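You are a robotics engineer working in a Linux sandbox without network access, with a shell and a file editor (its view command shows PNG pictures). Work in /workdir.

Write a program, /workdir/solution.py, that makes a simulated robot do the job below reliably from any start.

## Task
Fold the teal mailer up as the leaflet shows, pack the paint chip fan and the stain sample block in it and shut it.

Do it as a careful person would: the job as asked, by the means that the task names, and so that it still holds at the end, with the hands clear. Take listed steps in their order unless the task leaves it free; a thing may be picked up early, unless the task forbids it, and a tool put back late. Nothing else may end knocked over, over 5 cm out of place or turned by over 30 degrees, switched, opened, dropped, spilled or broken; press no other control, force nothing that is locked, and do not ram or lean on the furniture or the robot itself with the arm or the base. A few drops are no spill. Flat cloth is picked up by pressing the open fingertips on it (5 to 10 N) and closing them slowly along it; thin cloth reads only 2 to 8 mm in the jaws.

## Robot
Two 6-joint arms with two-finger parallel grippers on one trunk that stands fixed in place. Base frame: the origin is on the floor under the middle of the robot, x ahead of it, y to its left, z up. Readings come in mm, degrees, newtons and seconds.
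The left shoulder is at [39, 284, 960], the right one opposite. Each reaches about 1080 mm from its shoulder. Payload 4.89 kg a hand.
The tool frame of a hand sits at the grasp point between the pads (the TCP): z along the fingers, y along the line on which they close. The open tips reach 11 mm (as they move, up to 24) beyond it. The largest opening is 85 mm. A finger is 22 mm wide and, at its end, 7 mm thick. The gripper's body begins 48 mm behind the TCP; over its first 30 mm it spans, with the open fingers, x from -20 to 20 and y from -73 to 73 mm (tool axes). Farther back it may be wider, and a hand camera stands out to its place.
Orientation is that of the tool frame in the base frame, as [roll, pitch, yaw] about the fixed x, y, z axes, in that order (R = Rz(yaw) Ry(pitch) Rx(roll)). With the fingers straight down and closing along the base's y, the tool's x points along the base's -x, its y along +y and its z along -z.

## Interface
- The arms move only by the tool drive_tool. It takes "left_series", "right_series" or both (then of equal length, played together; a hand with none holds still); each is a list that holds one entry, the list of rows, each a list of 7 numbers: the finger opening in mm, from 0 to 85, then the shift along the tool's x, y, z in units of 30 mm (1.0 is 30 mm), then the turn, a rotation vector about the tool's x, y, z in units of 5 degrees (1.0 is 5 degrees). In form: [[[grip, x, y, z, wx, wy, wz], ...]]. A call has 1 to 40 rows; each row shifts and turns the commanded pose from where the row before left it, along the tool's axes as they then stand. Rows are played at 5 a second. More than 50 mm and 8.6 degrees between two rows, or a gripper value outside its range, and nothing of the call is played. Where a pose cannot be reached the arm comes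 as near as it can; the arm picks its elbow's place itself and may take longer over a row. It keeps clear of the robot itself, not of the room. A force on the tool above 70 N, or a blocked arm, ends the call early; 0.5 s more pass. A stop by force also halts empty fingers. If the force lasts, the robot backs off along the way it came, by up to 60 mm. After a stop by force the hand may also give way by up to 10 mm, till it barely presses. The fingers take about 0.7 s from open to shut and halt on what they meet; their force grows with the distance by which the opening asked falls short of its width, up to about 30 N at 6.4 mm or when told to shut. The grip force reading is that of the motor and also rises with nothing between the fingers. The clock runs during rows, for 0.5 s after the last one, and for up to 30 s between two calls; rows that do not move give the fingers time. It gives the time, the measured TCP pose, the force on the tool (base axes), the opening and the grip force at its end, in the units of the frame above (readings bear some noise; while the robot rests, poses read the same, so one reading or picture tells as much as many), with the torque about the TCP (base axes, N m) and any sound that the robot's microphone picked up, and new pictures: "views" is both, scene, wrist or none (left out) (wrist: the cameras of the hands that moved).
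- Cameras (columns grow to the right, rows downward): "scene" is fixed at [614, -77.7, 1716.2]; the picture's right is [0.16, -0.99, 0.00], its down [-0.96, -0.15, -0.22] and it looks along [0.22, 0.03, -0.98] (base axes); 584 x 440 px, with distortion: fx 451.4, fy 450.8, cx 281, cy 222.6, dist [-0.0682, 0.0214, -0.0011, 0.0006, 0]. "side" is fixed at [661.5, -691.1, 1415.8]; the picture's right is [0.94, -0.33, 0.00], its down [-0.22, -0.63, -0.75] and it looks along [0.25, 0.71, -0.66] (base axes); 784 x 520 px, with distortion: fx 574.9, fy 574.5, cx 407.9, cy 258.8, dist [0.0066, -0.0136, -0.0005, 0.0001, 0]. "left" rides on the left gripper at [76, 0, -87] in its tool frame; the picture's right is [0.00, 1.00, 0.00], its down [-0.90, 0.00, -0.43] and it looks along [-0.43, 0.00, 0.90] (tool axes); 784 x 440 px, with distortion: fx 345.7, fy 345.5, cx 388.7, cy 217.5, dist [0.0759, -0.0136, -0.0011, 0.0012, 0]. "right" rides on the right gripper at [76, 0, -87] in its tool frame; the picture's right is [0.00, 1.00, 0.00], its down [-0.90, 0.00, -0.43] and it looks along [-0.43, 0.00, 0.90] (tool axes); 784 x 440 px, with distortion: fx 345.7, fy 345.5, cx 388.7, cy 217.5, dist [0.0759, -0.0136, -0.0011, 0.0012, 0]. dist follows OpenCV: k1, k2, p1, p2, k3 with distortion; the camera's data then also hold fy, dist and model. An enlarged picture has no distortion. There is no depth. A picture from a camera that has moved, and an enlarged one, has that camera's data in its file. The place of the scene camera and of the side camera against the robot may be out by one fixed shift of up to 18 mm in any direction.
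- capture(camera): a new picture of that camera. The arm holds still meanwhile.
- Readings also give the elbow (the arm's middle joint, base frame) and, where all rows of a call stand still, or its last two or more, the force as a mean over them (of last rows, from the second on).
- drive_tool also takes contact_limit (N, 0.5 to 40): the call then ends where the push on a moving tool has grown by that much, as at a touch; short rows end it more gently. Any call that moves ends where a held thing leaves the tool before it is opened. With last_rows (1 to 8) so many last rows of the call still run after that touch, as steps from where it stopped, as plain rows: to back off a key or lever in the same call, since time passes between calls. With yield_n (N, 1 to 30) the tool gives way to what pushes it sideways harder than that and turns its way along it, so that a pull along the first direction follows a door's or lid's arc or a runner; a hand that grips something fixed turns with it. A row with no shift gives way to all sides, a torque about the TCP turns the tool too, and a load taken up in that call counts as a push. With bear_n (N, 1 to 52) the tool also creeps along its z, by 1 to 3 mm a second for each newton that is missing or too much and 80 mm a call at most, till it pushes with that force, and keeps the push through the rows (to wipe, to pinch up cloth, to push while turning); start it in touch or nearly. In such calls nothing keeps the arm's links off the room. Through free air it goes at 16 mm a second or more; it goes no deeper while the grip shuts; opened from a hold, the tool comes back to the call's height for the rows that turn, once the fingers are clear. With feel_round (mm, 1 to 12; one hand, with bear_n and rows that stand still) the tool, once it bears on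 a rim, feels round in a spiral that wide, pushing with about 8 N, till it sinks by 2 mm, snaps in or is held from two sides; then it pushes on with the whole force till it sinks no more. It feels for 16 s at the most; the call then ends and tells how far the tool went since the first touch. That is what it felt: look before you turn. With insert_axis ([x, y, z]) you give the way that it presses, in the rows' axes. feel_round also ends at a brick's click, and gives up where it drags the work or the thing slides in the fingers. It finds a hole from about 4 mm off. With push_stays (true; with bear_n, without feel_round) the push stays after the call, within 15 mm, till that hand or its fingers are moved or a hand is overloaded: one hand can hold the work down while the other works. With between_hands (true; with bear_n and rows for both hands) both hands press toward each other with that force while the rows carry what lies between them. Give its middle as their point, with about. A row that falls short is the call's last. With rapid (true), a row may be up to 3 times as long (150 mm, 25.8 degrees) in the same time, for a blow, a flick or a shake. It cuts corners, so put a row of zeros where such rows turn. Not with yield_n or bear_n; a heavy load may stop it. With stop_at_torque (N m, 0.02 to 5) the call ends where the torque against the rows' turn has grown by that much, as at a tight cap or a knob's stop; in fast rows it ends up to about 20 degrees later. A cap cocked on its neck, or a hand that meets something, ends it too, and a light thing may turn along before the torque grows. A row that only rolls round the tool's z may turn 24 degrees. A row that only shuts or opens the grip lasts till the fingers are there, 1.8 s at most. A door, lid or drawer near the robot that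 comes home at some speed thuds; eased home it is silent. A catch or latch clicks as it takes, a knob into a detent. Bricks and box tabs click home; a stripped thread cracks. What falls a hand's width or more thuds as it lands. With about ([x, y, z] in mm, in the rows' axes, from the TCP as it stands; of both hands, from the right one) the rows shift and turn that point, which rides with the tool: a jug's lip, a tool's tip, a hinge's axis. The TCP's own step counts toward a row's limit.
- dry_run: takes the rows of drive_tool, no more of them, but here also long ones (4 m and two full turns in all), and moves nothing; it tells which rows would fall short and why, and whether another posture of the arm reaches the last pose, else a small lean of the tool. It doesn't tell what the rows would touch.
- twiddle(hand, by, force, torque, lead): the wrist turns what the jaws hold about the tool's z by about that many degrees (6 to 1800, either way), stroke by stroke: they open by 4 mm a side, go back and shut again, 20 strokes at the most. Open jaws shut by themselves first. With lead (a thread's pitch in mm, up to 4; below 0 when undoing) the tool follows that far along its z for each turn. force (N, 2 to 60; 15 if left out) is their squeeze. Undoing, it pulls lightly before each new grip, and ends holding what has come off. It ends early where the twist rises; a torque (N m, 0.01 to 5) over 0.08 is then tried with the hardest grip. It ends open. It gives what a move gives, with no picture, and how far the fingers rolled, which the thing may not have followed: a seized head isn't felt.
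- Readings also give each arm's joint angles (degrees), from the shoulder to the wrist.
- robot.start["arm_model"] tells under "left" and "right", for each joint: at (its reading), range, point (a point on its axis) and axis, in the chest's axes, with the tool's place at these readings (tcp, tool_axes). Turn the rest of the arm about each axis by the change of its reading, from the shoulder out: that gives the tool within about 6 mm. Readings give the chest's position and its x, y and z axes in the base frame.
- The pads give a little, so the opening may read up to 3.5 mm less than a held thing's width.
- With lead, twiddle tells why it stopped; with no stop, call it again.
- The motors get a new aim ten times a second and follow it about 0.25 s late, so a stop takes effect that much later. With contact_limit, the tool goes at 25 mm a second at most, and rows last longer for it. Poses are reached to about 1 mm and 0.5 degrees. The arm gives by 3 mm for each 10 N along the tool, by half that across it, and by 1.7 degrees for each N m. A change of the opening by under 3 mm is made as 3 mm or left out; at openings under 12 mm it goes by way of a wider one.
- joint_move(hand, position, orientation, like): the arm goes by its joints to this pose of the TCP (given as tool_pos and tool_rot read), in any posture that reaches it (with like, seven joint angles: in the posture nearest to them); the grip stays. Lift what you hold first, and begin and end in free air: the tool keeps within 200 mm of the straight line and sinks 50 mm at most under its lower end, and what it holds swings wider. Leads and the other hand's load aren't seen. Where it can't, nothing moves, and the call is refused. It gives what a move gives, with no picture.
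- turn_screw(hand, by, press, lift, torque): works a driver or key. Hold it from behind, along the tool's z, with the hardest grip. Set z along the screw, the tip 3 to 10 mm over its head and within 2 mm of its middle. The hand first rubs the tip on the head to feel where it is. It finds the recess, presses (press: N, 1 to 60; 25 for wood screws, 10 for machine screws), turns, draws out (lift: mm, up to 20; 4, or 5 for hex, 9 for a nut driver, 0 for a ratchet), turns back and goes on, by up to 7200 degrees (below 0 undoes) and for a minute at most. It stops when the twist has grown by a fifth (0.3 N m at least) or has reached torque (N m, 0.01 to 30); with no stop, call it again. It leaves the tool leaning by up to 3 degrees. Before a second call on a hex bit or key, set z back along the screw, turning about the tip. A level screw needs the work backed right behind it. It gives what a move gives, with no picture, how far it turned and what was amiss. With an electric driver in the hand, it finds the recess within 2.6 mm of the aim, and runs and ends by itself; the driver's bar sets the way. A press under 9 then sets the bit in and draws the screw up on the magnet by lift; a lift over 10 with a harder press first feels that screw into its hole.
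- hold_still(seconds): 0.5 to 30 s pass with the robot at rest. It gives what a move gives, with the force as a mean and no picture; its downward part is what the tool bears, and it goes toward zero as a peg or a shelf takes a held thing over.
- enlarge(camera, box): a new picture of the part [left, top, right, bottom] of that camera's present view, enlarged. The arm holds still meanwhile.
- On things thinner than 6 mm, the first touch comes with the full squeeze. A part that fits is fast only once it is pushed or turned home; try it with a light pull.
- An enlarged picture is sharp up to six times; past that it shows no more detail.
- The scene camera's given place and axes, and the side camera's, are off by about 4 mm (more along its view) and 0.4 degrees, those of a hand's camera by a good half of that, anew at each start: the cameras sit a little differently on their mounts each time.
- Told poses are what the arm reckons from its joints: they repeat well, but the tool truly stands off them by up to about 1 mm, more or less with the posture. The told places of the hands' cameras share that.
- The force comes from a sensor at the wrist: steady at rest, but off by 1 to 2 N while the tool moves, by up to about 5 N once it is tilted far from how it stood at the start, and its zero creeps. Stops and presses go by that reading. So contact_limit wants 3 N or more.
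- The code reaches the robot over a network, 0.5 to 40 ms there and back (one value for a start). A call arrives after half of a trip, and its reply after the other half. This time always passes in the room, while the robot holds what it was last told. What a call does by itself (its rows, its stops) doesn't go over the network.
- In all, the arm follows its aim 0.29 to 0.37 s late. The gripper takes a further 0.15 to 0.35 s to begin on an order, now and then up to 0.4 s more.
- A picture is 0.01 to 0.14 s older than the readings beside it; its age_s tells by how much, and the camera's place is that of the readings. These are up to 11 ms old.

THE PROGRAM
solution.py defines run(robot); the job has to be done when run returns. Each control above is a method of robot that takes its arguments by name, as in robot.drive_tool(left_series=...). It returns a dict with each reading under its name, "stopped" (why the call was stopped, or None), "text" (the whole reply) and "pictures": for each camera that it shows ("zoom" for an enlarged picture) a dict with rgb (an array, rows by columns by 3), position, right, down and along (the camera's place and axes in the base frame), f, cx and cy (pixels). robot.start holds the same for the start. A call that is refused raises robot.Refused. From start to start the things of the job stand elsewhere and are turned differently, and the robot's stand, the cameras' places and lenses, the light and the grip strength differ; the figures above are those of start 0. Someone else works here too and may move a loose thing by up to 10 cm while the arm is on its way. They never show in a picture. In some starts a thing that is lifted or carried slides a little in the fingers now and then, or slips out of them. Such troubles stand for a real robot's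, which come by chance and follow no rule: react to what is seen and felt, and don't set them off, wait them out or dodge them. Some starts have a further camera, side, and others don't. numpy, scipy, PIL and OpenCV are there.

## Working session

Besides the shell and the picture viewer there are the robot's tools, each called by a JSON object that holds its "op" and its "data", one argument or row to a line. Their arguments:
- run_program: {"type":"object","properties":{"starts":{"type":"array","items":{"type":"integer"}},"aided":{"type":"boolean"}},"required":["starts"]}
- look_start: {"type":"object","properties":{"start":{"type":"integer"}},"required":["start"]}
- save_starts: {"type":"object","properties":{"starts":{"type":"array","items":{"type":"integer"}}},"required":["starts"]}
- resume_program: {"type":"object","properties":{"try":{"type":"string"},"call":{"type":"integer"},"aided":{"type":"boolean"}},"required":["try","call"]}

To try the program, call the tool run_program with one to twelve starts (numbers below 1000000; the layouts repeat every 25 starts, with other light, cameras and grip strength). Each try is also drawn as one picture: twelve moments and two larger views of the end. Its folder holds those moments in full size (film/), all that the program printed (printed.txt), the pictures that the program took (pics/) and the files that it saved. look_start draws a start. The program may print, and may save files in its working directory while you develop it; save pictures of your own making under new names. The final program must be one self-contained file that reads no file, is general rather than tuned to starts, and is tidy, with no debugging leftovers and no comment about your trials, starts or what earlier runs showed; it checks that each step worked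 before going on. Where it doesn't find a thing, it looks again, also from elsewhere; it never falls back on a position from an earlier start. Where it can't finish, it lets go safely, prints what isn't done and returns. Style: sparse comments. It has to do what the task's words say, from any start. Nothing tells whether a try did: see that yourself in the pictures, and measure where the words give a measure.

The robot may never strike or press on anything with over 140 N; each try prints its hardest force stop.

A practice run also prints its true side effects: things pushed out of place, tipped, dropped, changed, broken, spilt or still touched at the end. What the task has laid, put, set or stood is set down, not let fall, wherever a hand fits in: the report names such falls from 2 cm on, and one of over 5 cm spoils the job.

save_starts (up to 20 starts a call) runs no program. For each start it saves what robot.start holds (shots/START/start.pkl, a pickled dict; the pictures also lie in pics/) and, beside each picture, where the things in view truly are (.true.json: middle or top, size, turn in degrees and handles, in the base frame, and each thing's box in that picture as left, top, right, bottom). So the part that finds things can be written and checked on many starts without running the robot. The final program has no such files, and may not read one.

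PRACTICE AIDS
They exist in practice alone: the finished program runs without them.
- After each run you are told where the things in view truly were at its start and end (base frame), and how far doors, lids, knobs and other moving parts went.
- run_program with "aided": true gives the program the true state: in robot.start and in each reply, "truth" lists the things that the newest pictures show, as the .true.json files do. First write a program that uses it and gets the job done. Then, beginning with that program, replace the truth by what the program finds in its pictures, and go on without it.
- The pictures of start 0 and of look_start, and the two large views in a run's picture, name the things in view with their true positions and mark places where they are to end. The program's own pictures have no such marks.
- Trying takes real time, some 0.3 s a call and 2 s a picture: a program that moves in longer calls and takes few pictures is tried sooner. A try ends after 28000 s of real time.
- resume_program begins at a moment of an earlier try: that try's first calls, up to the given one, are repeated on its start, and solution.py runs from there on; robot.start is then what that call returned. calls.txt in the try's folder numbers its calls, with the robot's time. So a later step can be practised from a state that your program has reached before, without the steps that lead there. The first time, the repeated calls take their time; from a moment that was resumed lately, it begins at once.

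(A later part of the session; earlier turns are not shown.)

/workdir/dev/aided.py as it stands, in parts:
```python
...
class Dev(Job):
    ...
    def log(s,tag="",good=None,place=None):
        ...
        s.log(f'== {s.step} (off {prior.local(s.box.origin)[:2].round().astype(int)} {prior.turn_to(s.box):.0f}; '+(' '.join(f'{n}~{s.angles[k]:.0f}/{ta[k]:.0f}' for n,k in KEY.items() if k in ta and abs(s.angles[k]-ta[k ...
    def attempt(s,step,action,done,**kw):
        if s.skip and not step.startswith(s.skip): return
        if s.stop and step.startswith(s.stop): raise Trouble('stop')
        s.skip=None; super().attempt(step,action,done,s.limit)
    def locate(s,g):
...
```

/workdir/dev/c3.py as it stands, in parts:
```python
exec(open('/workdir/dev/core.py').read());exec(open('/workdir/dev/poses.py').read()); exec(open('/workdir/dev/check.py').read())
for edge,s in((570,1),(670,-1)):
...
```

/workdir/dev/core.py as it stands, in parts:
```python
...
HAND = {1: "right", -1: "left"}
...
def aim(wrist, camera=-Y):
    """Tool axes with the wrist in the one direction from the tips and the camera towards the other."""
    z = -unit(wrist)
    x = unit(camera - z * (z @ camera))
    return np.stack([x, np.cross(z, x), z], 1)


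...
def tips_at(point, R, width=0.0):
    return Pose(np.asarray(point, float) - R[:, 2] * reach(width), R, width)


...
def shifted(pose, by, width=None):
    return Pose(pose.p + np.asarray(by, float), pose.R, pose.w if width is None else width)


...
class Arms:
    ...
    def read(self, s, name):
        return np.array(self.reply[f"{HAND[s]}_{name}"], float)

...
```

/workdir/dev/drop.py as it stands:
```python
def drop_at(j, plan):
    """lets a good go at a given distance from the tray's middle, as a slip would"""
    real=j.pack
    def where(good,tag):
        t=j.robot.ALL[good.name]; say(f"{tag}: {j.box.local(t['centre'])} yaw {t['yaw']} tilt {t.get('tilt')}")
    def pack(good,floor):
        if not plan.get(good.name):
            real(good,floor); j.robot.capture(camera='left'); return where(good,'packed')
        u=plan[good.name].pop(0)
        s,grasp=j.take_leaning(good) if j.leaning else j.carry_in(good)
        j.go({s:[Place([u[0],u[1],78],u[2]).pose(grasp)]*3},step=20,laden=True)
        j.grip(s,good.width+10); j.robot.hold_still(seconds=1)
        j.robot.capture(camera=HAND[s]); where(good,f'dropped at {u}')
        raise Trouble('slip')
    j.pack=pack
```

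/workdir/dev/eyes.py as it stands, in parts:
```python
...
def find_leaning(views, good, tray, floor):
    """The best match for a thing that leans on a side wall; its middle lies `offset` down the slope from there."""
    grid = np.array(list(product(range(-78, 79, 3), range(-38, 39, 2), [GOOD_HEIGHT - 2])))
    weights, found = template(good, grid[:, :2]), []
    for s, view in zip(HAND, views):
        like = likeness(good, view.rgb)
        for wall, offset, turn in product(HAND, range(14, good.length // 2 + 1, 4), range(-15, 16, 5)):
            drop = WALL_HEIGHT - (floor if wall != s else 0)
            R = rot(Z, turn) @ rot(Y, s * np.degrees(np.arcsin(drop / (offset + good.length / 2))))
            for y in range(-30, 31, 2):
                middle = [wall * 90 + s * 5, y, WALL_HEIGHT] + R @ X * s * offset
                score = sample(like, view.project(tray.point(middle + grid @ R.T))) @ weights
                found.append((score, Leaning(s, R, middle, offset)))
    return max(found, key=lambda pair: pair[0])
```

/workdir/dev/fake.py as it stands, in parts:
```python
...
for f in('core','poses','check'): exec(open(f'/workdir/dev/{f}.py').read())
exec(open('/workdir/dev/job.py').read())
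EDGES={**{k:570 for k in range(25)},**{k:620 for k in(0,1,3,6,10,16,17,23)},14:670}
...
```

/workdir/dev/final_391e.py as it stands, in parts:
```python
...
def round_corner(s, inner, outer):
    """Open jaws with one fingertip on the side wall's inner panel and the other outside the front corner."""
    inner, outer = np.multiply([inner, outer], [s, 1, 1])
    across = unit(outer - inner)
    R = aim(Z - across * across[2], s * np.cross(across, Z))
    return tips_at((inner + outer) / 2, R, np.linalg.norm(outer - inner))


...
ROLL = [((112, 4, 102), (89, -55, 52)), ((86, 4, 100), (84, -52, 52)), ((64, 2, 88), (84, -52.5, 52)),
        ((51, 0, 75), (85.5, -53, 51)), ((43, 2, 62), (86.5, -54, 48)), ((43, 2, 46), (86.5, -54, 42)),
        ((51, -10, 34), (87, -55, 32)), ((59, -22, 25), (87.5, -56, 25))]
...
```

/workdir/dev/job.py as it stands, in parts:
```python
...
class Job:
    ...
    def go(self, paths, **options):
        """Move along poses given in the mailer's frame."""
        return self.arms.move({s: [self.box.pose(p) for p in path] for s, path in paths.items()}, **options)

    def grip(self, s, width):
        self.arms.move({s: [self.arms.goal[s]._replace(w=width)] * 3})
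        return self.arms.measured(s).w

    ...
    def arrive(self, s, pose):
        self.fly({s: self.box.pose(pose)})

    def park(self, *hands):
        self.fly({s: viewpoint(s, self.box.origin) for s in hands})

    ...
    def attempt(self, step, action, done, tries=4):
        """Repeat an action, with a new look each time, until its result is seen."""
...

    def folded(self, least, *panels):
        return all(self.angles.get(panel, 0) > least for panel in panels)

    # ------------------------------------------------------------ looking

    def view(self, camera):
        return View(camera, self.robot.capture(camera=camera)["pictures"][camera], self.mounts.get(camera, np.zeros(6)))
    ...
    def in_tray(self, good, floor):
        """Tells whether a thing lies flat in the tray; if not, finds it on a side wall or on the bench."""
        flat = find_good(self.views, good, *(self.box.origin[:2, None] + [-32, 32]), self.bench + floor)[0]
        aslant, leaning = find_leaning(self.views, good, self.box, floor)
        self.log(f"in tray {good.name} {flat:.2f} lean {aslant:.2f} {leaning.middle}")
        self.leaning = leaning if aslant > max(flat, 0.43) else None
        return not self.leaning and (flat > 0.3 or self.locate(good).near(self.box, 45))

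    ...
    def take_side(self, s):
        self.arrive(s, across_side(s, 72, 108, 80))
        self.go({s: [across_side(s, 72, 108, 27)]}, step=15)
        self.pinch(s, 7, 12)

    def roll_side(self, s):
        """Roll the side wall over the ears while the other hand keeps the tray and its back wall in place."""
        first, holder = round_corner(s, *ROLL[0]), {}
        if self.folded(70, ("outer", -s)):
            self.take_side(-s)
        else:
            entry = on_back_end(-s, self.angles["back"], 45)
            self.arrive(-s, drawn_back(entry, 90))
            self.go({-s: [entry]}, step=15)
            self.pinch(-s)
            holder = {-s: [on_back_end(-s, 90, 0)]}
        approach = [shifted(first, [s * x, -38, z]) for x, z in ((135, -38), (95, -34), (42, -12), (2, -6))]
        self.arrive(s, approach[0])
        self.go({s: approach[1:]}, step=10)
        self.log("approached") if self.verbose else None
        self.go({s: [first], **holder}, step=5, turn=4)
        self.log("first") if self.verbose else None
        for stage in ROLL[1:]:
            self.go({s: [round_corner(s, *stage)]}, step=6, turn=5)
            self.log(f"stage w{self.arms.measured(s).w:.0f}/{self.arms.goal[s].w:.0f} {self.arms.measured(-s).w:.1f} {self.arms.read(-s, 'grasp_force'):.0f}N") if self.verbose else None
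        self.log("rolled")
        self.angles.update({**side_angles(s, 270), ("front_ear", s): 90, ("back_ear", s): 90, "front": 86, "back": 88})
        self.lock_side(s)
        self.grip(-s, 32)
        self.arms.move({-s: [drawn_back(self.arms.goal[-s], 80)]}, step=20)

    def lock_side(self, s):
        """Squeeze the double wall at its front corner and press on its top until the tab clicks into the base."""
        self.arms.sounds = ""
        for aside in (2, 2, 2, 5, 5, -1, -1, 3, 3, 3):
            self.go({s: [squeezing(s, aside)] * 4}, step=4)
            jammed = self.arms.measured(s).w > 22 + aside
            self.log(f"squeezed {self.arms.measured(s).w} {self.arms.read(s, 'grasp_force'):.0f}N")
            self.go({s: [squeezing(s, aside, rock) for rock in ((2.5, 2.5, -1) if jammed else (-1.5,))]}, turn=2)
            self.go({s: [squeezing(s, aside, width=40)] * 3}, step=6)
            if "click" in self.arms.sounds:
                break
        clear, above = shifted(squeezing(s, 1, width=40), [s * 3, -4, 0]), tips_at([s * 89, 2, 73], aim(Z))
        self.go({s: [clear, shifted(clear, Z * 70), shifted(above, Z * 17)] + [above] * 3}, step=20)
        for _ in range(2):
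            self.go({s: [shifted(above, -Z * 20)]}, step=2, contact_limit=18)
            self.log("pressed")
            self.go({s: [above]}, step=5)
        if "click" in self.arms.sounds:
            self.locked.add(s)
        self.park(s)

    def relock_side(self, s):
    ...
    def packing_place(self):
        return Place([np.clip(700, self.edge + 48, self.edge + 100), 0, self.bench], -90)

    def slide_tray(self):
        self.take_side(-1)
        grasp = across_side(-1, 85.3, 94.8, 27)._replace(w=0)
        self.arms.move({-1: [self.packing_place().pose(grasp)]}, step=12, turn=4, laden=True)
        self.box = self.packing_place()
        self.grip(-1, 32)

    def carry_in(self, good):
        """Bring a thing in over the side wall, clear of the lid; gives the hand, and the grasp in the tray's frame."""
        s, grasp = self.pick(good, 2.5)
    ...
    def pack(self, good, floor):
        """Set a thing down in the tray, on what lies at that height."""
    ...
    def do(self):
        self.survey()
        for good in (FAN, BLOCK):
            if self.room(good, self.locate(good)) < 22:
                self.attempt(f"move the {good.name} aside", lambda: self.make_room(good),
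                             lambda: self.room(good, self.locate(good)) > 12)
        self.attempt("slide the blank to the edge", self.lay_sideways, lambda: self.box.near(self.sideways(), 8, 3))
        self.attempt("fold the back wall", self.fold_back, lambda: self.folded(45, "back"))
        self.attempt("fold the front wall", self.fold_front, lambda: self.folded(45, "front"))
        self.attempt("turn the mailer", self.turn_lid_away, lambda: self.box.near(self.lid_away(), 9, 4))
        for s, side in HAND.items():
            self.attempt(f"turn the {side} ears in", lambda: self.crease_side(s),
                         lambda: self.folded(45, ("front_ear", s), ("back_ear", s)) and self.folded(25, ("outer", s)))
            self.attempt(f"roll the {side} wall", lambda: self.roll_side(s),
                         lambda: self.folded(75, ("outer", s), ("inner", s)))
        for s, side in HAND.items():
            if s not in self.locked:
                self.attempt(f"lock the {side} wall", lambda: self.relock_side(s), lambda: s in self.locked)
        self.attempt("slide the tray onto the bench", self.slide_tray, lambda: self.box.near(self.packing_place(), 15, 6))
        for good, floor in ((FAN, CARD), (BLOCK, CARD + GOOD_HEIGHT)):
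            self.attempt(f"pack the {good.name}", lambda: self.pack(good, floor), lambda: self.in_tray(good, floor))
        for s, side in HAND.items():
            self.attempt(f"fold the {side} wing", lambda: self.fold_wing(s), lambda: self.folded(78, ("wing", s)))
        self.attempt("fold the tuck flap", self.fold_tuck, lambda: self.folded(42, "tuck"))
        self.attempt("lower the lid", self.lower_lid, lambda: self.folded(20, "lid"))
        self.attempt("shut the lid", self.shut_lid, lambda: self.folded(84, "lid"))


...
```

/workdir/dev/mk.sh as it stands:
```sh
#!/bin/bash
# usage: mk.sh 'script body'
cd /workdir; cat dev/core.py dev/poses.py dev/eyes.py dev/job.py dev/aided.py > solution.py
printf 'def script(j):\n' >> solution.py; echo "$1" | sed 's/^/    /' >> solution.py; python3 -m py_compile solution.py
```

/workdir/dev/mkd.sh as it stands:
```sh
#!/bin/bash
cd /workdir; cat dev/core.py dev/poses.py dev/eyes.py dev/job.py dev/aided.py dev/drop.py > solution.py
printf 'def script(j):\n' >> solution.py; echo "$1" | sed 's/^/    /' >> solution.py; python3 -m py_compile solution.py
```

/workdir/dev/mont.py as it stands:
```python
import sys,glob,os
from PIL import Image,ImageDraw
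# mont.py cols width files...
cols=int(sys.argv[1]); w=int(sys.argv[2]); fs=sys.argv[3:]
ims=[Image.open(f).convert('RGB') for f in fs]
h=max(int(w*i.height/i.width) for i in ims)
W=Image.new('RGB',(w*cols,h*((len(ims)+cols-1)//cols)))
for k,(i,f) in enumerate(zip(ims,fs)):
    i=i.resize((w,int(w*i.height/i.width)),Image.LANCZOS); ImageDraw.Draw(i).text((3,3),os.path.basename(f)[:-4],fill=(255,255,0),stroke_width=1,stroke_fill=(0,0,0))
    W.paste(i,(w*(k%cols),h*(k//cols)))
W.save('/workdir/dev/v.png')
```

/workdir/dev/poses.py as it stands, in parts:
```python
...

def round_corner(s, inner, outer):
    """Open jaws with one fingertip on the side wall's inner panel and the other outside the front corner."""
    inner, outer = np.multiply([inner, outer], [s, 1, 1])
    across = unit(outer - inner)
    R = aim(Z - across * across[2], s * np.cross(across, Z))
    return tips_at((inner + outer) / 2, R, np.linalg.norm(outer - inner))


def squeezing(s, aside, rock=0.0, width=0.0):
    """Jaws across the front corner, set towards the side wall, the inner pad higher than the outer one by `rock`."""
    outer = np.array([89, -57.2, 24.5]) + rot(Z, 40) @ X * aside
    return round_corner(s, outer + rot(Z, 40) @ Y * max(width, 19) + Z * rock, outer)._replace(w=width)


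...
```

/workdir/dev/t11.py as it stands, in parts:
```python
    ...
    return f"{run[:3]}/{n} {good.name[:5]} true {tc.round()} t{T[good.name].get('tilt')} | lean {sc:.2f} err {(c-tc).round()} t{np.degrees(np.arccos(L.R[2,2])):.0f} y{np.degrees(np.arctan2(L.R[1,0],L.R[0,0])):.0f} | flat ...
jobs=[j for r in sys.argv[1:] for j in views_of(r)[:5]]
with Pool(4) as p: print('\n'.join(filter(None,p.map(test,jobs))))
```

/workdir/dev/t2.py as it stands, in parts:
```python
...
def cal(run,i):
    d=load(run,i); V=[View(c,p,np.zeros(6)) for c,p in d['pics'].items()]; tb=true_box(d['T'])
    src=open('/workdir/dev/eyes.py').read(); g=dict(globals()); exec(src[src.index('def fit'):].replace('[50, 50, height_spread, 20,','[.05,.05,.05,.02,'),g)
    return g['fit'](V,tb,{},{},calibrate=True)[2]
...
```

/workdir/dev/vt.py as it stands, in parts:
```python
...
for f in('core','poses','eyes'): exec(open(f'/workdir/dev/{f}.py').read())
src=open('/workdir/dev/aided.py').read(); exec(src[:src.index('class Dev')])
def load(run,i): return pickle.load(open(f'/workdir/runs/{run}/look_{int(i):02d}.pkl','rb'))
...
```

View /workdir/dev/v.png

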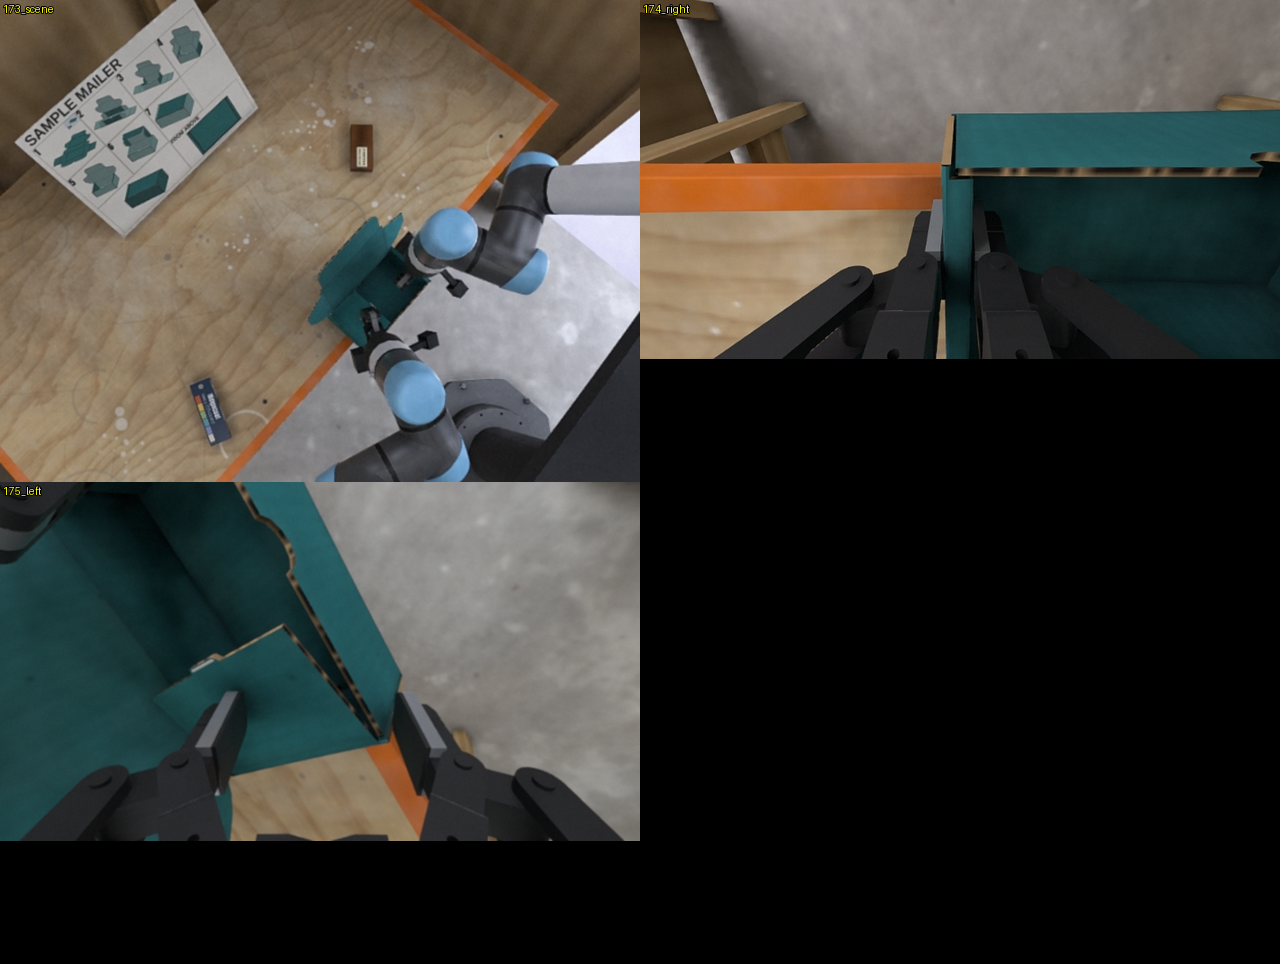

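```bash
cd /workdir && grep -o "stopped in row.*" runs/071_start440/log.txt; dev/mk.sh "s=-1; j.robot.capture(camera='scene'); j.robot.capture(camera='left'); T=j.robot.ALL; b=true_box(T); m=j.arms.measured(s); want=round_corner(s,*ROLL[2])
R=m.R@want.R.T; yaw=np.degrees(np.arctan2(R[1,0],R[0,0])); j.box=Place(m.p-rot(Z,yaw)@want.p,yaw); j.bench=721.8; say(f'{j.box.local(b.origin)} {j.box.turn_to(b)} w {m.w} {want.w}')
j.arms.goal[s]=j.box.pose(want)
for k in (3,4):
  for f in np.linspace(0,1,9)[1:]:
    st=(1-f)*np.array(ROLL[k-1])+f*np.array(ROLL[k]); j.go({s:[round_corner(s,*st)]},step=6,turn=5); j.robot.capture(camera='left'); j.log(f'{k} {f:.2f} w{j.arms.measured(s).w:.1f}/{j.arms.goal[s].w:.1f} {j.arms.force(s)@j.box.R}')"
```

```text
stopped in row 4 (left hand): the force on the tool passed its limit at 70 N (the readings are from after the 
```

{"op": "resume_program", "data": {
  "try": "068_start440",
  "call": 134,
  "aided": true
}}

```text
start 440: the program ran to its end; ended at 392 s after 34 calls; force stops 0; side effects: wj mailer front is still touched; wj mailer right side is still touched; wj mailer right inner is still touched; wj mailer left side is still touched; wj mailer left inner is still touched; picture: runs/072_start440/film.png
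truly, at the start (base frame, mm): teal mailer middle [798.0, 17.0, 723.0], turned 22.0 degrees; paint chip fan middle [690.0, 387.0, 731.0], turned 155.0 degrees; teal mailer inside top [797.0, 20.0, 725.0], turned 22.0 degrees; stain sample block middle [839.0, -242.0, 731.0], turned 131.0 degrees; teal mailer tuck flap middle [707.0, 241.0, 723.0], turned to -0.0 degrees (shut 90.0, open 0.0); teal mailer left inner wall middle [618.0, -56.0, 723.0], turned to -0.0 degrees (shut 90.0, open 0.0); teal mailer left lid wing middle [639.0, 129.0, 723.0], turned to 0.0 degrees (shut 90.0, open 0.0); teal mailer left front ear middle [724.0, -101.0, 723.0], turned to -0.0 degrees (shut 90.0, open 0.0); teal mailer left wall top middle [650.0, -43.0, 723.0], turned to -0.0 degrees (shut 90.0, open 0.0); teal mailer lid middle [736.0, 169.0, 723.0], turned to -0.0 degrees (shut 90.0, open 0.0); teal mailer left outer wall middle [682.0, -30.0, 723.0], turned to -0.0 degrees (shut 90.0, open 0.0); teal mailer right lid wing middle [834.0, 208.0, 723.0], turned to 0.0 degrees (shut 90.0, open 0.0); teal mailer left back ear middle [663.0, 50.0, 723.0], turned to 0.0 degrees (shut 90.0, open 0.0); teal mailer back wall middle [767.0, 94.0, 723.0], turned to -0.0 degrees (shut 90.0, open 0.0); teal mailer front wall middle [829.0, -60.0, 723.0], turned to 0.0 degrees (shut 90.0, open 0.0); teal mailer right back ear middle [872.0, 135.0, 723.0], turned to 0.0 degrees (shut 90.0, open 0.0)
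truly, at the end (base frame, mm): teal mailer middle [580.0, -2.0, 732.0], turned -95.0 degrees; paint chip fan middle [690.0, 387.0, 731.0], turned 155.0 degrees; teal mailer inside top [584.0, -3.0, 733.0], turned -95.0 degrees; stain sample block middle [839.0, -242.0, 731.0], turned 131.0 degrees; teal mailer right inner wall middle [574.0, -88.0, 769.0], turned to 108.0 degrees (shut 90.0, open 0.0); teal mailer right outer wall middle [574.0, -94.0, 766.0], turned to 89.9 degrees (shut 90.0, open 0.0); teal mailer right back ear middle [603.0, -94.0, 764.0], turned to 89.5 degrees (shut 90.0, open 0.0); teal mailer right wall top middle [575.0, -90.0, 799.0], turned to 72.2 degrees (shut 90.0, open 0.0); teal mailer left inner wall middle [587.0, 58.0, 785.0], turned to 8.9 degrees (shut 90.0, open 0.0); teal mailer right front ear middle [545.0, -89.0, 765.0], turned to 89.5 degrees (shut 90.0, open 0.0); teal mailer left wall top middle [591.0, 91.0, 791.0], turned to 96.1 degrees (shut 90.0, open 0.0); teal mailer left front ear middle [561.0, 91.0, 759.0], turned to 89.3 degrees (shut 90.0, open 0.0); teal mailer left outer wall middle [589.0, 93.0, 760.0], turned to 87.9 degrees (shut 90.0, open 0.0); teal mailer left back ear middle [618.0, 86.0, 758.0], turned to 89.3 degrees (shut 90.0, open 0.0); teal mailer front wall middle [531.0, 3.0, 765.0], turned to 90.9 degrees (shut 90.0, open 0.0); teal mailer right lid wing middle [645.0, -110.0, 842.0], turned to -0.1 degrees (shut 90.0, open 0.0)
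truly, parts that move: teal mailer tuck flap turns from 90 (shut) to 0 (open) degrees: -0 at the start, -0 to 0.1 on the way, 0.1 at the end; teal mailer left inner wall turns from 90 (shut) to 0 (open) degrees: -0 at the start, -0.5 to 12.2 on the way, 8.9 at the end; teal mailer left lid wing turns from 90 (shut) to 0 (open) degrees: 0 at the start, 0 to 29.2 on the way, 8.2 at the end; teal mailer left front ear turns from 90 (shut) to 0 (open) degrees: -0 at the start, -0 to 171.9 on the way, 89.3 at the end; teal mailer left wall top turns from 90 (shut) to 0 (open) degrees: -0 at the start, -0.4 to 96.1 on the way, 96.1 at the end; teal mailer lid turns from 90 (shut) to 0 (open) degrees: -0 at the start, -46.2 to -0 on the way, -20.1 at the end; teal mailer left outer wall turns from 90 (shut) to 0 (open) degrees: -0 at the start, -0.7 to 90.4 on the way, 87.9 at the end; teal mailer right lid wing turns from 90 (shut) to 0 (open) degrees: 0 at the start, -0.1 to 0 on the way, -0.1 at the end
DONE
```

```bash
cd /workdir && cat runs/072_start440/log.txt; python3 dev/mont.py 3 430 $(ls runs/072_start440/pics/*_left.png | sed -n '2,100p' | awk 'NR%2==1')
```

```text
[ 0.9  1.5 -0.4] -1.2247146693186437 w 68.9 68.30995535059293
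[4 t374] 3 0.12 w68.9/67.9 [-3.4 -2.   0.3]|[1 1] -1 lT=50 lI=12
[6 t375] 3 0.25 w68.9/67.7 [-2.2 -1.7 -0.5]|[1 1] -1 lT=53 lI=12
[8 t377] 3 0.38 w66.0/67.4 [-3.4 -2.4  1.7]|[2 2] -1 lT=57 lI=11
[10 t378] 3 0.50 w66.0/67.3 [-4.8 -2.3  0.2]|l[-5 -2  0]|[2 2] -1 lT=59 lI=11
[12 t379] 3 0.62 w66.0/67.3 [-3.6 -2.5  0.2]|[2 2] -1 lT=62 lI=11
[14 t380] 3 0.75 w66.0/67.3 [-3.  -3.   1.3]|[2 2] -1 lT=64 lI=10
[16 t381] 3 0.88 w66.0/67.4 [-4.8 -2.   1.6]|l[-5 -2  2]|[2 2] -1 lT=66 lI=10
[18 t382] 3 1.00 w66.0/67.6 [-2.5 -2.8  1.1]|[2 2] -1 lT=69 lI=10
[20 t384] 4 0.12 w68.0/68.1 [-3.2 -2.2  0.3]|[2 2] -1 lT=72 lI=10
[22 t384] 4 0.25 w68.0/68.6 [-2.8 -2.2  1.9]|[2 2] -1 lT=73 lI=10
[24 t386] 4 0.38 w68.3/69.1 [-3.5 -3.2  2. ]|l[-4 -3  2]|[2 2] -2 lT=75 lI=10
[26 t387] 4 0.50 w69.2/69.7 [-3.3 -2.2 -0.3]|[2 2] -1 lT=78 lI=9
[28 t388] 4 0.62 w69.5/70.3 [-1.9 -3.9  2.1]|r[1 5 0]|[ 2 -8] -6 lI=10 rT=72 rI=108
[30 t389] 4 0.75 w69.5/70.9 [-1.9 -4.3  2.7]|l[-2 -4  3]|[ 2 -8] -6 lI=10 rT=72 rI=108
[32 t391] 4 0.88 w71.2/71.6 [-2.  -4.3  3.1]|r[1 5 0]|l[-2 -4  3]|[ 3 -8] -6 lI=9 rT=72 rI=108
[34 t392] 4 1.00 w70.7/72.3 [-1.9 -4.6  2.9]|r[1 5 0]|l[-2 -5  3]|[ 2 -8] -6 lT=96 lI=9 rT=72 rI=108
```

View /workdir/dev/v.png

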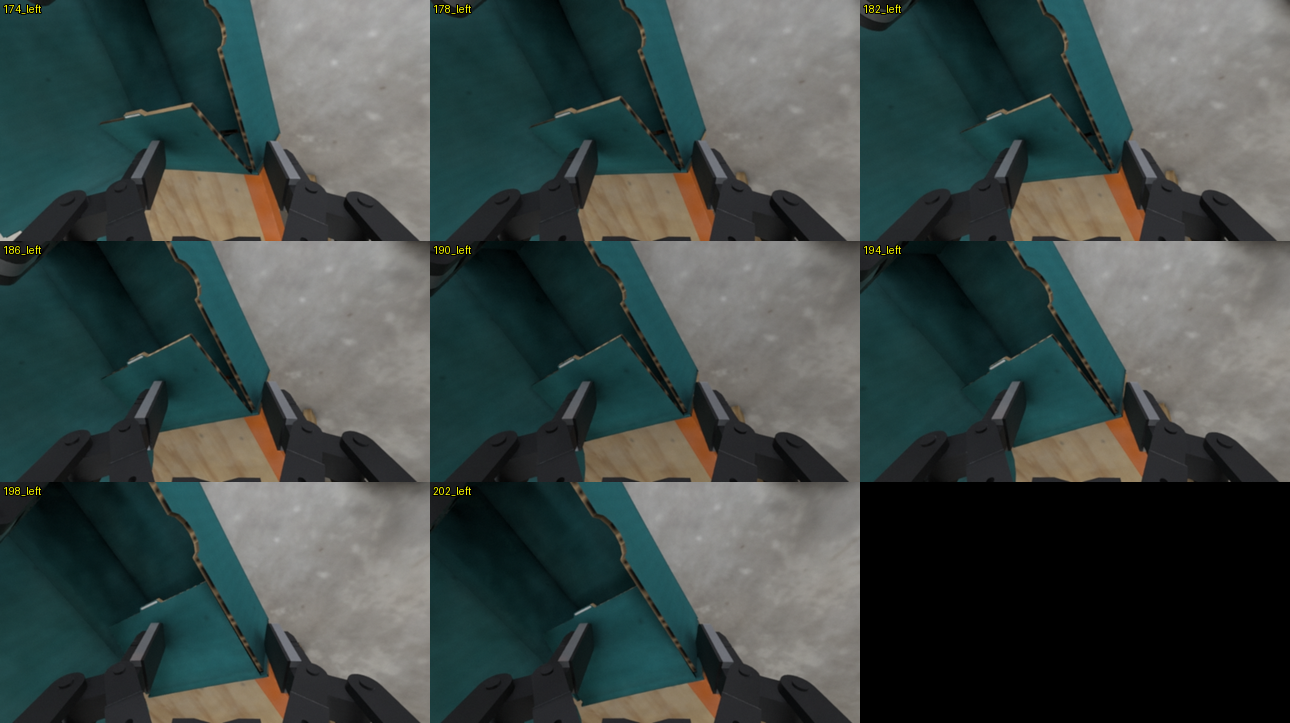

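```bash
cd /workdir && grep -l "passed its limit" runs/0[4-6]*/log.txt; echo ---; for f in runs/0[4-6]*/log.txt; do grep -H -A3 "left the tool" $f | grep -B1 -A2 "trouble" | grep "left the tool" | head -0; done; grep -H "trouble" runs/0[4-6]*/log.txt | grep -v "trouble slip" | cut -c1-170; echo ---; grep -H "rolled" runs/0[5-6]*/log.txt | cut -c6-150 | awk -F'|' '{print $NF}' | sort | uniq -c | sort -rn | head -70
```

```text
---
runs/040_start15/log.txt:[14 t19] trouble stopped in row 10 (left hand): the arm was blocked (arm near the other arm); the commanded pose is now the measured one|[-1  2] 
runs/040_start7/log.txt:[180 t461] trouble the fingers landed on something beside the stain sample block|[-1 -2] -0 
runs/040_start7/log.txt:[195 t490] trouble stopped in row 5 (right hand): the held thing left the tool; the commanded pose is now the measured one|[-1 -2] -0 
runs/041_start23/log.txt:[101 t260] trouble x|[-5  0] -0 F=85 rT=96 rI=63
runs/050_start15/log.txt:[31 t65] trouble the left hand missed its hold|r[-1  3 38]|[-1  0] -0 
runs/051_start0/log.txt:[215 t520] trouble stopped in row 5 (right hand): the held thing left the tool; the commanded pose is now the measured one|[0 0] -0 
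runs/051_start1/log.txt:[18 t30] trouble stopped in row 11 (left hand): the held thing left the tool; the commanded pose is now the measured one|[ 1 -1] -0 
runs/052_start15/log.txt:[31 t65] trouble the left hand missed its hold|r[ 0  3 38]|[-1  0] -0 
runs/057_start10/log.txt:[255 t701] trouble found nothing under the fingers|r[0 3 8]|l[-1  2 21]|[-1  1] 0 
runs/057_start17/log.txt:[18 t31] trouble stopped in row 15 (left hand): the held thing left the tool; the commanded pose is now the measured one|l[0 0 5]|[-2 -1] -0 
runs/058_start18/log.txt:[24 t34] trouble stopped in row 6 (right hand): the held thing left the tool; the commanded pose is now the measured one|[1 1] -0 
runs/058_start18/log.txt:[70 t146] trouble the left hand fell short of its pose|r[-3  3 37]|l[-4  0 -4]|[ 2 -2] -0 B=64 L=-20
runs/062_start122/log.txt:[183 t475] trouble the fingers landed on something beside the paint chip fan|[0 6] 3 L=-22
runs/062_start122/log.txt:[191 t491] trouble the fingers landed on something beside the paint chip fan|[0 5] 2 L=-22
runs/062_start122/log.txt:[217 t532] trouble the fingers landed on something beside the paint chip fan|[-1 -1] 1 B=87 L=-29
runs/064_start122/log.txt:[217 t544] trouble the paint chip fan could not be made out from close by|[-1 -1] 0 L=-20
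runs/064_start122/log.txt:[257 t627] trouble the paint chip fan could not be made out from close by|[ 0 -1] 0 L=-20
runs/064_start122/log.txt:[297 t710] trouble the paint chip fan could not be made out from close by|[ 0 -1] 0 L=-20
runs/069_start360/log.txt:[184 t472] trouble stopped in row 5 (right hand): the held thing left the tool; the commanded pose is now the measured one|[0 0] 0 
---
      3 [1 2] -1 lT=99 lI=56
      3 [1 1] -1 lT=99 lI=56
      2 [1 3] -1 lT=99 lI=54
      2 [0 3] 1 F=86 rT=98 rI=56
      2 [0 3] -1 lT=99 lI=54
      2 [0 2] 1 F=86 rT=98 rI=55
      2 [0 2] -1 lT=99 lI=55
      2 [0 2] -1 lT=99 lI=54
      1 [3 2] 1 rT=99 rI=52
      1 [2 3] 1 F=87 rT=99 rI=53
      1 [2 3] 1 F=87 rT=99 rI=52
      1 [2 2] -1 lT=99 lI=56
      1 [1 4] 1 F=87 rT=99 rI=54
      1 [1 4] -1 lT=99 lI=54
      1 [1 3] 1 F=86 rT=99 rI=54
      1 [1 3] -1 lT=99 lI=55
      1 [1 2] 1 F=87 rT=99 rI=53
      1 [1 2] 1 F=86 rT=99 rI=54
      1 [1 2] 1 F=86 rT=98 rI=54
      1 [1 2] -1 lT=99 lI=55
      1 [1 2] -0 lT=99 lI=53
      1 [1 1] -1 lT=99 lI=55
      1 [1 1] -1 lT=98 lI=55
      1 [1 0] 1 F=86 rT=99 rI=54
      1 [0 3] 1 F=86 rT=99 rI=56
      1 [0 3] 1 F=86 rT=98 rI=54
      1 [0 2] 1 F=86 rT=98 rI=57
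      1 [0 2] 1 F=86 rT=98 rI=56
      1 [0 2] 0 F=86 rT=98 rI=58
      1 [0 2] -0 lT=99 lI=52
      1 [0 1] 1 F=86 rT=99 rI=57
      1 [0 1] 1 F=86 rT=99 rI=54
      1 [0 1] -1 lT=99 lI=56
      1 [0 1] -1 lT=99 lI=55
      1 [0 1] -1 lT=99 lI=53
      1 [-1  4] -1 lT=99 lI=53
      1 [-1  3] 1 F=86 rT=97 rI=58
      1 [-1  2] 1 F=86 rT=99 rI=57
      1 [-1  2] 1 F=86 rT=99 rI=56
      1 [-1  2] 1 F=86 rT=99 rI=55
      1 [-1  2] 1 F=86 rT=98 rI=59
      1 [-1  2] 1 F=86 rT=98 rI=57
      1 [-1  2] 1 F=86 rT=98 rI=56
      1 [-1  2] 0 F=86 rT=98 rI=56
      1 [-1  2] -2 lT=99 lI=53
      1 [-1  1] -2 lT=99 lI=53
```

```bash
cd /workdir && tail -2 runs/072_start440/calls.txt; ls runs/069_start440/state*; python3 - <<'E'
import re
p='/workdir/dev/job.py'; s=open(p).read()
s=s.replace('''    def folded(self, least, *panels):
        return all(self.angles.get(panel, 0) > least for panel in panels)
''','''    def folded(self, least, *panels):
        return all(self.angles.get(panel, 0) > least for panel in panels)

    def rolled(self, s):
        return self.folded(75, ("outer", s), ("inner", s))
''')
s=s.replace('''            self.attempt(f"roll the {side} wall", lambda: self.roll_side(s),
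                         lambda: self.folded(75, ("outer", s), ("inner", s)))
        for s, side in HAND.items():
            if s not in self.locked:
''','''            self.attempt(f"roll the {side} wall", lambda: self.roll_side(s), lambda: self.rolled(s))
        for s, side in HAND.items():
            if not self.rolled(s):
                self.attempt(f"roll the {side} wall again", lambda: self.roll_side(s), lambda: self.rolled(s))
            if s not in self.locked:
''')
s=s.replace('''        first, holder = round_corner(s, *ROLL[0]), {}
''','''        first, holder = round_corner(s, *ROLL[0]), {}
        self.locked.discard(s)
''')
open(p,'w').write(s)
E
dev/mk.sh "resume(j,'069_start440',124,None); s=-1; m=j.arms.measured(s); want=round_corner(s,*ROLL[4])
R=m.R@want.R.T; yaw=np.degrees(np.arctan2(R[1,0],R[0,0])); j.box=Place(m.p-rot(Z,yaw)@want.p,yaw); j.arms.goal[s]=j.box.pose(want); j.arms.goal[1]=j.arms.goal[1]._replace(w=0); j.step='x'
for st in ROLL[5:]: j.go({s:[round_corner(s,*st)]},step=6,turn=5); j.log('stage')
j.angles.update({**side_angles(s, 270), ('front_ear', s): 90, ('back_ear', s): 90, 'front': 86, 'back': 88})
j.lock_side(s); j.grip(-s,32); j.arms.move({-s: [drawn_back(j.arms.goal[-s], 80)]}, step=20); j.look(); say(f'{j.locked} {j.rolled(1)} {j.rolled(-1)}')
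for s,side in HAND.items():
  if not j.rolled(s): j.attempt('again',lambda: j.roll_side(s),lambda: j.rolled(s))
  if s not in j.locked: j.attempt('lock',lambda: j.relock_side(s),lambda: s in j.locked)"
```

```text
167 391.9 s drive_tool
168 392.0 s capture
runs/069_start440/state_025.pkl
runs/069_start440/state_039.pkl
runs/069_start440/state_050.pkl
runs/069_start440/state_058.pkl
runs/069_start440/state_077.pkl
runs/069_start440/state_105.pkl
runs/069_start440/state_124.pkl
runs/069_start440/state_155.pkl
runs/069_start440/state_163.pkl
runs/069_start440/state_178.pkl
runs/069_start440/state_193.pkl
runs/069_start440/state_205.pkl
runs/069_start440/state_217.pkl
runs/069_start440/state_232.pkl
runs/069_start440/state_244.pkl
runs/069_start440/state_257.pkl
```

{"op": "resume_program", "data": {
  "try": "072_start440",
  "call": 168,
  "aided": true
}}

```text
start 440: the program ran to its end; ended at 437 s after 23 calls; force stops 0; side effects: none; picture: runs/073_start440/film.png
truly, at the start (base frame, mm): teal mailer middle [798.0, 17.0, 723.0], turned 22.0 degrees; paint chip fan middle [690.0, 387.0, 731.0], turned 155.0 degrees; teal mailer inside top [797.0, 20.0, 725.0], turned 22.0 degrees; stain sample block middle [839.0, -242.0, 731.0], turned 131.0 degrees; teal mailer tuck flap middle [707.0, 241.0, 723.0], turned to -0.0 degrees (shut 90.0, open 0.0); teal mailer left inner wall middle [618.0, -56.0, 723.0], turned to -0.0 degrees (shut 90.0, open 0.0); teal mailer left lid wing middle [639.0, 129.0, 723.0], turned to 0.0 degrees (shut 90.0, open 0.0); teal mailer left front ear middle [724.0, -101.0, 723.0], turned to -0.0 degrees (shut 90.0, open 0.0); teal mailer left wall top middle [650.0, -43.0, 723.0], turned to -0.0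 degrees (shut 90.0, open 0.0); teal mailer lid middle [736.0, 169.0, 723.0], turned to -0.0 degrees (shut 90.0, open 0.0); teal mailer left outer wall middle [682.0, -30.0, 723.0], turned to -0.0 degrees (shut 90.0, open 0.0); teal mailer right lid wing middle [834.0, 208.0, 723.0], turned to 0.0 degrees (shut 90.0, open 0.0); teal mailer left back ear middle [663.0, 50.0, 723.0], turned to 0.0 degrees (shut 90.0, open 0.0); teal mailer back wall middle [767.0, 94.0, 723.0], turned to -0.0 degrees (shut 90.0, open 0.0); teal mailer front wall middle [829.0, -60.0, 723.0], turned to 0.0 degrees (shut 90.0, open 0.0); teal mailer right back ear middle [872.0, 135.0, 723.0], turned to 0.0 degrees (shut 90.0, open 0.0)
truly, at the end (base frame, mm): teal mailer middle [574.0, -2.0, 723.0], turned -90.0 degrees; paint chip fan middle [690.0, 387.0, 731.0], turned 155.0 degrees; teal mailer inside top [578.0, -2.0, 725.0], turned -90.0 degrees; stain sample block middle [839.0, -242.0, 731.0], turned 131.0 degrees; teal mailer left lid wing middle [640.0, 103.0, 834.0], turned to 8.2 degrees (shut 90.0, open 0.0); teal mailer right lid wing middle [645.0, -107.0, 833.0], turned to -0.1 degrees (shut 90.0, open 0.0); teal mailer right wall top middle [574.0, -92.0, 787.0], turned to 74.3 degrees (shut 90.0, open 0.0); teal mailer left wall top middle [573.0, 88.0, 786.0], turned to 94.2 degrees (shut 90.0, open 0.0); teal mailer right outer wall middle [574.0, -96.0, 755.0], turned to 89.8 degrees (shut 90.0, open 0.0); teal mailer right inner wall middle [574.0, -89.0, 758.0], turned to 104.8 degrees (shut 90.0, open 0.0); teal mailer left outer wall middle [573.0, 91.0, 755.0], turned to 89.6 degrees (shut 90.0, open 0.0); teal mailer left inner wall middle [573.0, 84.0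, 755.0], turned to 85.1 degrees (shut 90.0, open 0.0); teal mailer right back ear middle [604.0, -92.0, 754.0], turned to 89.5 degrees (shut 90.0, open 0.0); teal mailer left back ear middle [602.0, 88.0, 754.0], turned to 89.4 degrees (shut 90.0, open 0.0); teal mailer tuck flap middle [671.0, -2.0, 906.0], turned to 0.1 degrees (shut 90.0, open 0.0); teal mailer lid middle [644.0, -2.0, 833.0], turned to -19.7 degrees (shut 90.0, open 0.0)
truly, parts that move: teal mailer tuck flap turns from 90 (shut) to 0 (open) degrees: -0 at the start, -0 to 0.1 on the way, 0.1 at the end; teal mailer left inner wall turns from 90 (shut) to 0 (open) degrees: -0 at the start, -0 to 109.6 on the way, 85.1 at the end; teal mailer left lid wing turns from 90 (shut) to 0 (open) degrees: 0 at the start, 0 to 8.2 on the way, 8.2 at the end; teal mailer left front ear turns from 90 (shut) to 0 (open) degrees: -0 at the start, -0 to 90.1 on the way, 89.3 at the end; teal mailer left wall top turns from 90 (shut) to 0 (open) degrees: -0 at the start, -0 to 98.4 on the way, 94.2 at the end; teal mailer lid turns from 90 (shut) to 0 (open) degrees: -0 at the start, -19.7 to -0 on the way, -19.7 at the end; teal mailer left outer wall turns from 90 (shut) to 0 (open) degrees: -0 at the start, -0 to 90.4 on the way, 89.6 at the end; teal mailer right lid wing turns from 90 (shut) to 0 (open) degrees: 0 at the start, -0.1 to 0 on the way, -0.1 at the end
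DONE
```

```bash
cd /workdir && cat dev/t7.py | head -20; sed -i 's/range(-15, 16, 5)):/range(-35, 36, 5)):/' dev/eyes.py && sed -i 's/views_of(r)\[:5\]/views_of(r)[:14]/' dev/t11.py && python3 dev/t11.py 070_start122 063_start122 066_start122 069_start360 069_start440 060_start103 060_start105
```

```text
import pickle,sys
for f in('core','poses','eyes'): exec(open(f'/workdir/dev/{f}.py').read())
def load(run,n):
    d=pickle.load(open(f'/workdir/runs/{run}/view_{n:02d}.pkl','rb')); return View(d['camera'],d['pic'],d['mount']),d
def draw(v,place,angles,box=(20,300,240,560)):
    im=np.clip(v.rgb,0,255).astype(np.uint8).copy(); m=v.silhouette(place,angles)
    im[v.background]=im[v.background]//2+np.uint8([100,0,0])
    cv2.drawContours(im,outlines(m),-1,(255,255,0),1); return im[box[0]:box[1],box[2]:box[3]]
if __name__=='__main__':
    (a,d),(b,_)=load('057_start10',46),load('057_start10',47)
    print({k:round(v) for k,v in d['angles'].items() if isinstance(k,str)})
    place,angles,_=fit([a,b],Place(*d['box']),d['angles'])
    print({k:round(v) for k,v in angles.items() if isinstance(k,str)},[v.misfit(place,angles) for v in(a,b)])
    s=pickle.load(open('runs/057_start10/state_262.pkl','rb')); p=Place(*s['box']); print([v.misfit(p,s['angles']) for v in(a,b)],{k:round(v) for k,v in s['angles'].items()})
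    cv2.imwrite('dev/v.png',np.hstack([draw(v,p,s['angles']) for v in(a,b)])[...,::-1])
070/3 paint true [-50.   6.  49.] t37 | lean 0.64 err [0. 0. 0.] t39 y0 | flat 0.44 [-46.  18.] 8.9s
070/5 paint true [-130.   -6.   48.] t40 | lean 0.45 err [ 0. -0.  0.] t41 y0 | flat 0.12 [-46.  28.] 8.6s
070/7 paint true [-130.   -7.   47.] t40 | lean 0.54 err [1. 1. 0.] t41 y0 | flat 0.29 [-46.  39.] 10.2s
070/9 paint true [-1. -1. 12.] t0 | lean 0.21 err [-26.  -6.  30.] t30 y5 | flat 0.58 [-1. -1.] 9.6s
070/13 stain true [55. -8. 57.] t31 | lean 0.67 err [-1.  0. -0.] t32 y0 | flat 0.48 [31. -0.] 8.1s
070/15 stain true [129. -24.  48.] t41 | lean 0.43 err [-1. 16. -2.] t45 y0 | flat 0.08 [ 33. -21.] 7.6s
070/17 stain true [129. -25.  48.] t41 | lean 0.41 err [ 3. 16. -4.] t43 y-10 | flat 0.10 [ 30. -13.] 7.5s
070/19 stain true [129. -28.  48.] t41 | lean 0.44 err [-1. 14. -2.] t45 y0 | flat 0.07 [ 32. -26.] 8.1s
070/21 stain true [141.  -6.  42.] t36 | lean 0.50 err [-4.  1. -2.] t37 y30 | flat 0.04 [-44. -38.] 8.1s
070/23 stain true [141.  -7.  42.] t36 | lean 0.43 err [ 3. 15. -2.] t37 y0 | flat 0.04 [-40. -44.] 8.0s
070/25 stain true [141.  -9.  43.] t36 | lean 0.57 err [-2.  1. -2.] t37 y25 | flat 0.04 [ -3. -33.] 8.7s
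070/27 stain true [156.   3.   9.] t0 | lean 0.28 err [-15. -14.  31.] t37 y20 | flat 0.04 [-38. -40.] 8.2s
063/3 paint true [-47.  -6.  48.] t36 | lean 0.65 err [ 1. -0. -0.] t37 y0 | flat 0.41 [-46.   6.] 10.2s
063/5 paint true [-2. -2. 12.] t0 | lean 0.22 err [ 35. -12.  31.] t31 y-15 | flat 0.58 [-0. -2.] 9.9s
063/9 stain true [49.  3. 55.] t29 | lean 0.68 err [-1. -1. -0.] t29 y0 | flat 0.49 [46. 16.] 8.7s
063/11 stain true [ 0. -3. 29.] t0 | lean 0.35 err [32. -8. 22.] t24 y-10 | flat 0.67 [ 1. -1.] 7.1s
066/3 stain true [114.  -3.  52.] t57 | lean 0.67 err [ 0. -1.  0.] t58 y0 | flat 0.21 [50. -1.] 7.5s
066/5 stain true [114.  -4.  51.] t57 | lean 0.65 err [ 0. -2.  0.] t58 y-5 | flat 0.20 [50.  7.] 8.1s
066/7 stain true [114.  -4.  51.] t57 | lean 0.67 err [0. 0. 0.] t58 y0 | flat 0.20 [46. 15.] 7.9s
066/9 stain true [114.  -3.  51.] t57 | lean 0.68 err [ 0. -1.  0.] t58 y0 | flat 0.21 [50. -1.] 8.2s
066/13 stain true [26.  0. 29.] t0 | lean 0.36 err [15. -9. 24.] t26 y-10 | flat 0.64 [22.  1.] 7.6s
069/32 paint true [ 0. -2. 13.] t0 | lean 0.23 err [-27.  -7.  30.] t30 y5 | flat 0.60 [ 0. -2.] 9.7s
069/36 stain true [354.  22.  10.] t0 | lean 0.12 err [-219.  -80.   31.] t37 y-35 | flat 0.04 [-23. -45.] 8.2s
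069/42 stain true [-3. -4. 29.] t0 | lean 0.35 err [-30.  -7.  22.] t24 y10 | flat 0.68 [-4. -4.] 7.4s
069/32 paint true [-0. -1. 12.] t0 | lean 0.23 err [-35. -13.  32.] t33 y10 | flat 0.60 [ 1. -3.] 8.8s
069/36 stain true [ 0. -2. 29.] t0 | lean 0.36 err [32. -9. 23.] t24 y-10 | flat 0.67 [ 6. -3.] 6.1s
060/38 paint true [-1. -1. 12.] t0 | lean 0.24 err [ 38. -14.  32.] t33 y-15 | flat 0.60 [ 1. -3.] 7.4s
060/42 stain true [-2. -3. 29.] t0 | lean 0.36 err [-31.  -8.  23.] t24 y10 | flat 0.66 [ 1. -3.] 4.9s
060/44 paint true [ 1. -2. 13.] t0 | lean 0.22 err [ 34. -11.  32.] t33 y-10 | flat 0.57 [ 0. -4.] 7.1s
060/48 stain true [-1. -2. 29.] t0 | lean 0.36 err [-32.  -9.  22.] t24 y10 | flat 0.66 [-3. -2.] 4.7s
```

```bash
cd /workdir && python3 - <<'E'
p='/workdir/dev/eyes.py'; s=open(p).read()
s=s.replace("range(-35, 36, 5)):","(-30, -20, -10, -5, 0, 5, 10, 20, 30)):")
open(p,'w').write(s)
p='/workdir/dev/poses.py'; s=open(p).read()
s=s.replace('''def round_corner(s, inner, outer):''','''def over_side(s):
    return tips_at([s * 89, 2, 73], aim(Z))


def round_corner(s, inner, outer):''')
open(p,'w').write(s)
p='/workdir/dev/job.py'; s=open(p).read()
s=s.replace('''        clear, above = shifted(squeezing(s, 1, width=40), [s * 3, -4, 0]), tips_at([s * 89, 2, 73], aim(Z))
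        self.go({s: [clear, shifted(clear, Z * 70), shifted(above, Z * 17)] + [above] * 3}, step=20)
        for _ in range(2):
            self.go({s: [shifted(above, -Z * 20)]}, step=2, contact_limit=18)
            self.log("pressed")
            self.go({s: [above]}, step=5)
        if "click" in self.arms.sounds:
            self.locked.add(s)
        self.park(s)
''','''        clear = shifted(squeezing(s, 1, width=40), [s * 3, -4, 0])
        self.go({s: [clear, shifted(clear, Z * 70), shifted(over_side(s), Z * 17)] + [over_side(s)] * 3}, step=20)
        self.press_side(s)
        if "click" in self.arms.sounds:
            self.locked.add(s)

    def press_side(self, s):
        for _ in range(2):
            self.go({s: [shifted(over_side(s), -Z * 20)]}, step=2, contact_limit=18)
            self.log("pressed")
            self.go({s: [over_side(s)]}, step=5)
        self.park(s)
''')
s=s.replace('''    def slide_tray(self):
        self.take_side(-1)
''','''    def slide_tray(self):
        """Pull the tray off the edge by its left wall, and press home the right one, which has served as a handle."""
        self.take_side(-1)
''')
s=s.replace('''        self.box = self.packing_place()
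        self.grip(-1, 32)
''','''        self.box = self.packing_place()
        self.arrive(1, over_side(1))
        self.press_side(1)
        self.grip(-1, 32)
''')
s=s.replace('''lambda: self.pack(good, floor), lambda: self.in_tray(good, floor))''','''lambda: self.pack(good, floor), lambda: self.in_tray(good, floor), 7)''')
open(p,'w').write(s)
p='/workdir/dev/aided.py'; s=open(p).read()
s=s.replace("def attempt(s,step,action,done,**kw):","def attempt(s,step,action,done,tries=None):").replace("super().attempt(step,action,done,s.limit)","super().attempt(step,action,done,tries or s.limit)")
open(p,'w').write(s)
E
ls runs/073_start440/state*; tail -1 runs/073_start440/calls.txt; tail -4 runs/073_start440/log.txt
dev/mkd.sh "resume(j,'073_start440',147,'slide the tray'); j.limit=4; drop_at(j,{FAN.name:[(-165,0,0)],BLOCK.name:[(108,0,0)]}); j.do()"
```

```text
runs/073_start440/state_147.pkl
191 437.3 s capture
[138 t418] pressed|[  3 -14] -1 L=-20 rT=73 rI=107
[140 t422] pressed|[  3 -14] -1 rT=73 rI=107
[147 t437] == x (off [ 2 -6] -0; rT~91/74 rI~90/105)|[ 0 -7] 0 L=-20 rT=74 rI=105
{1, -1} True True
```

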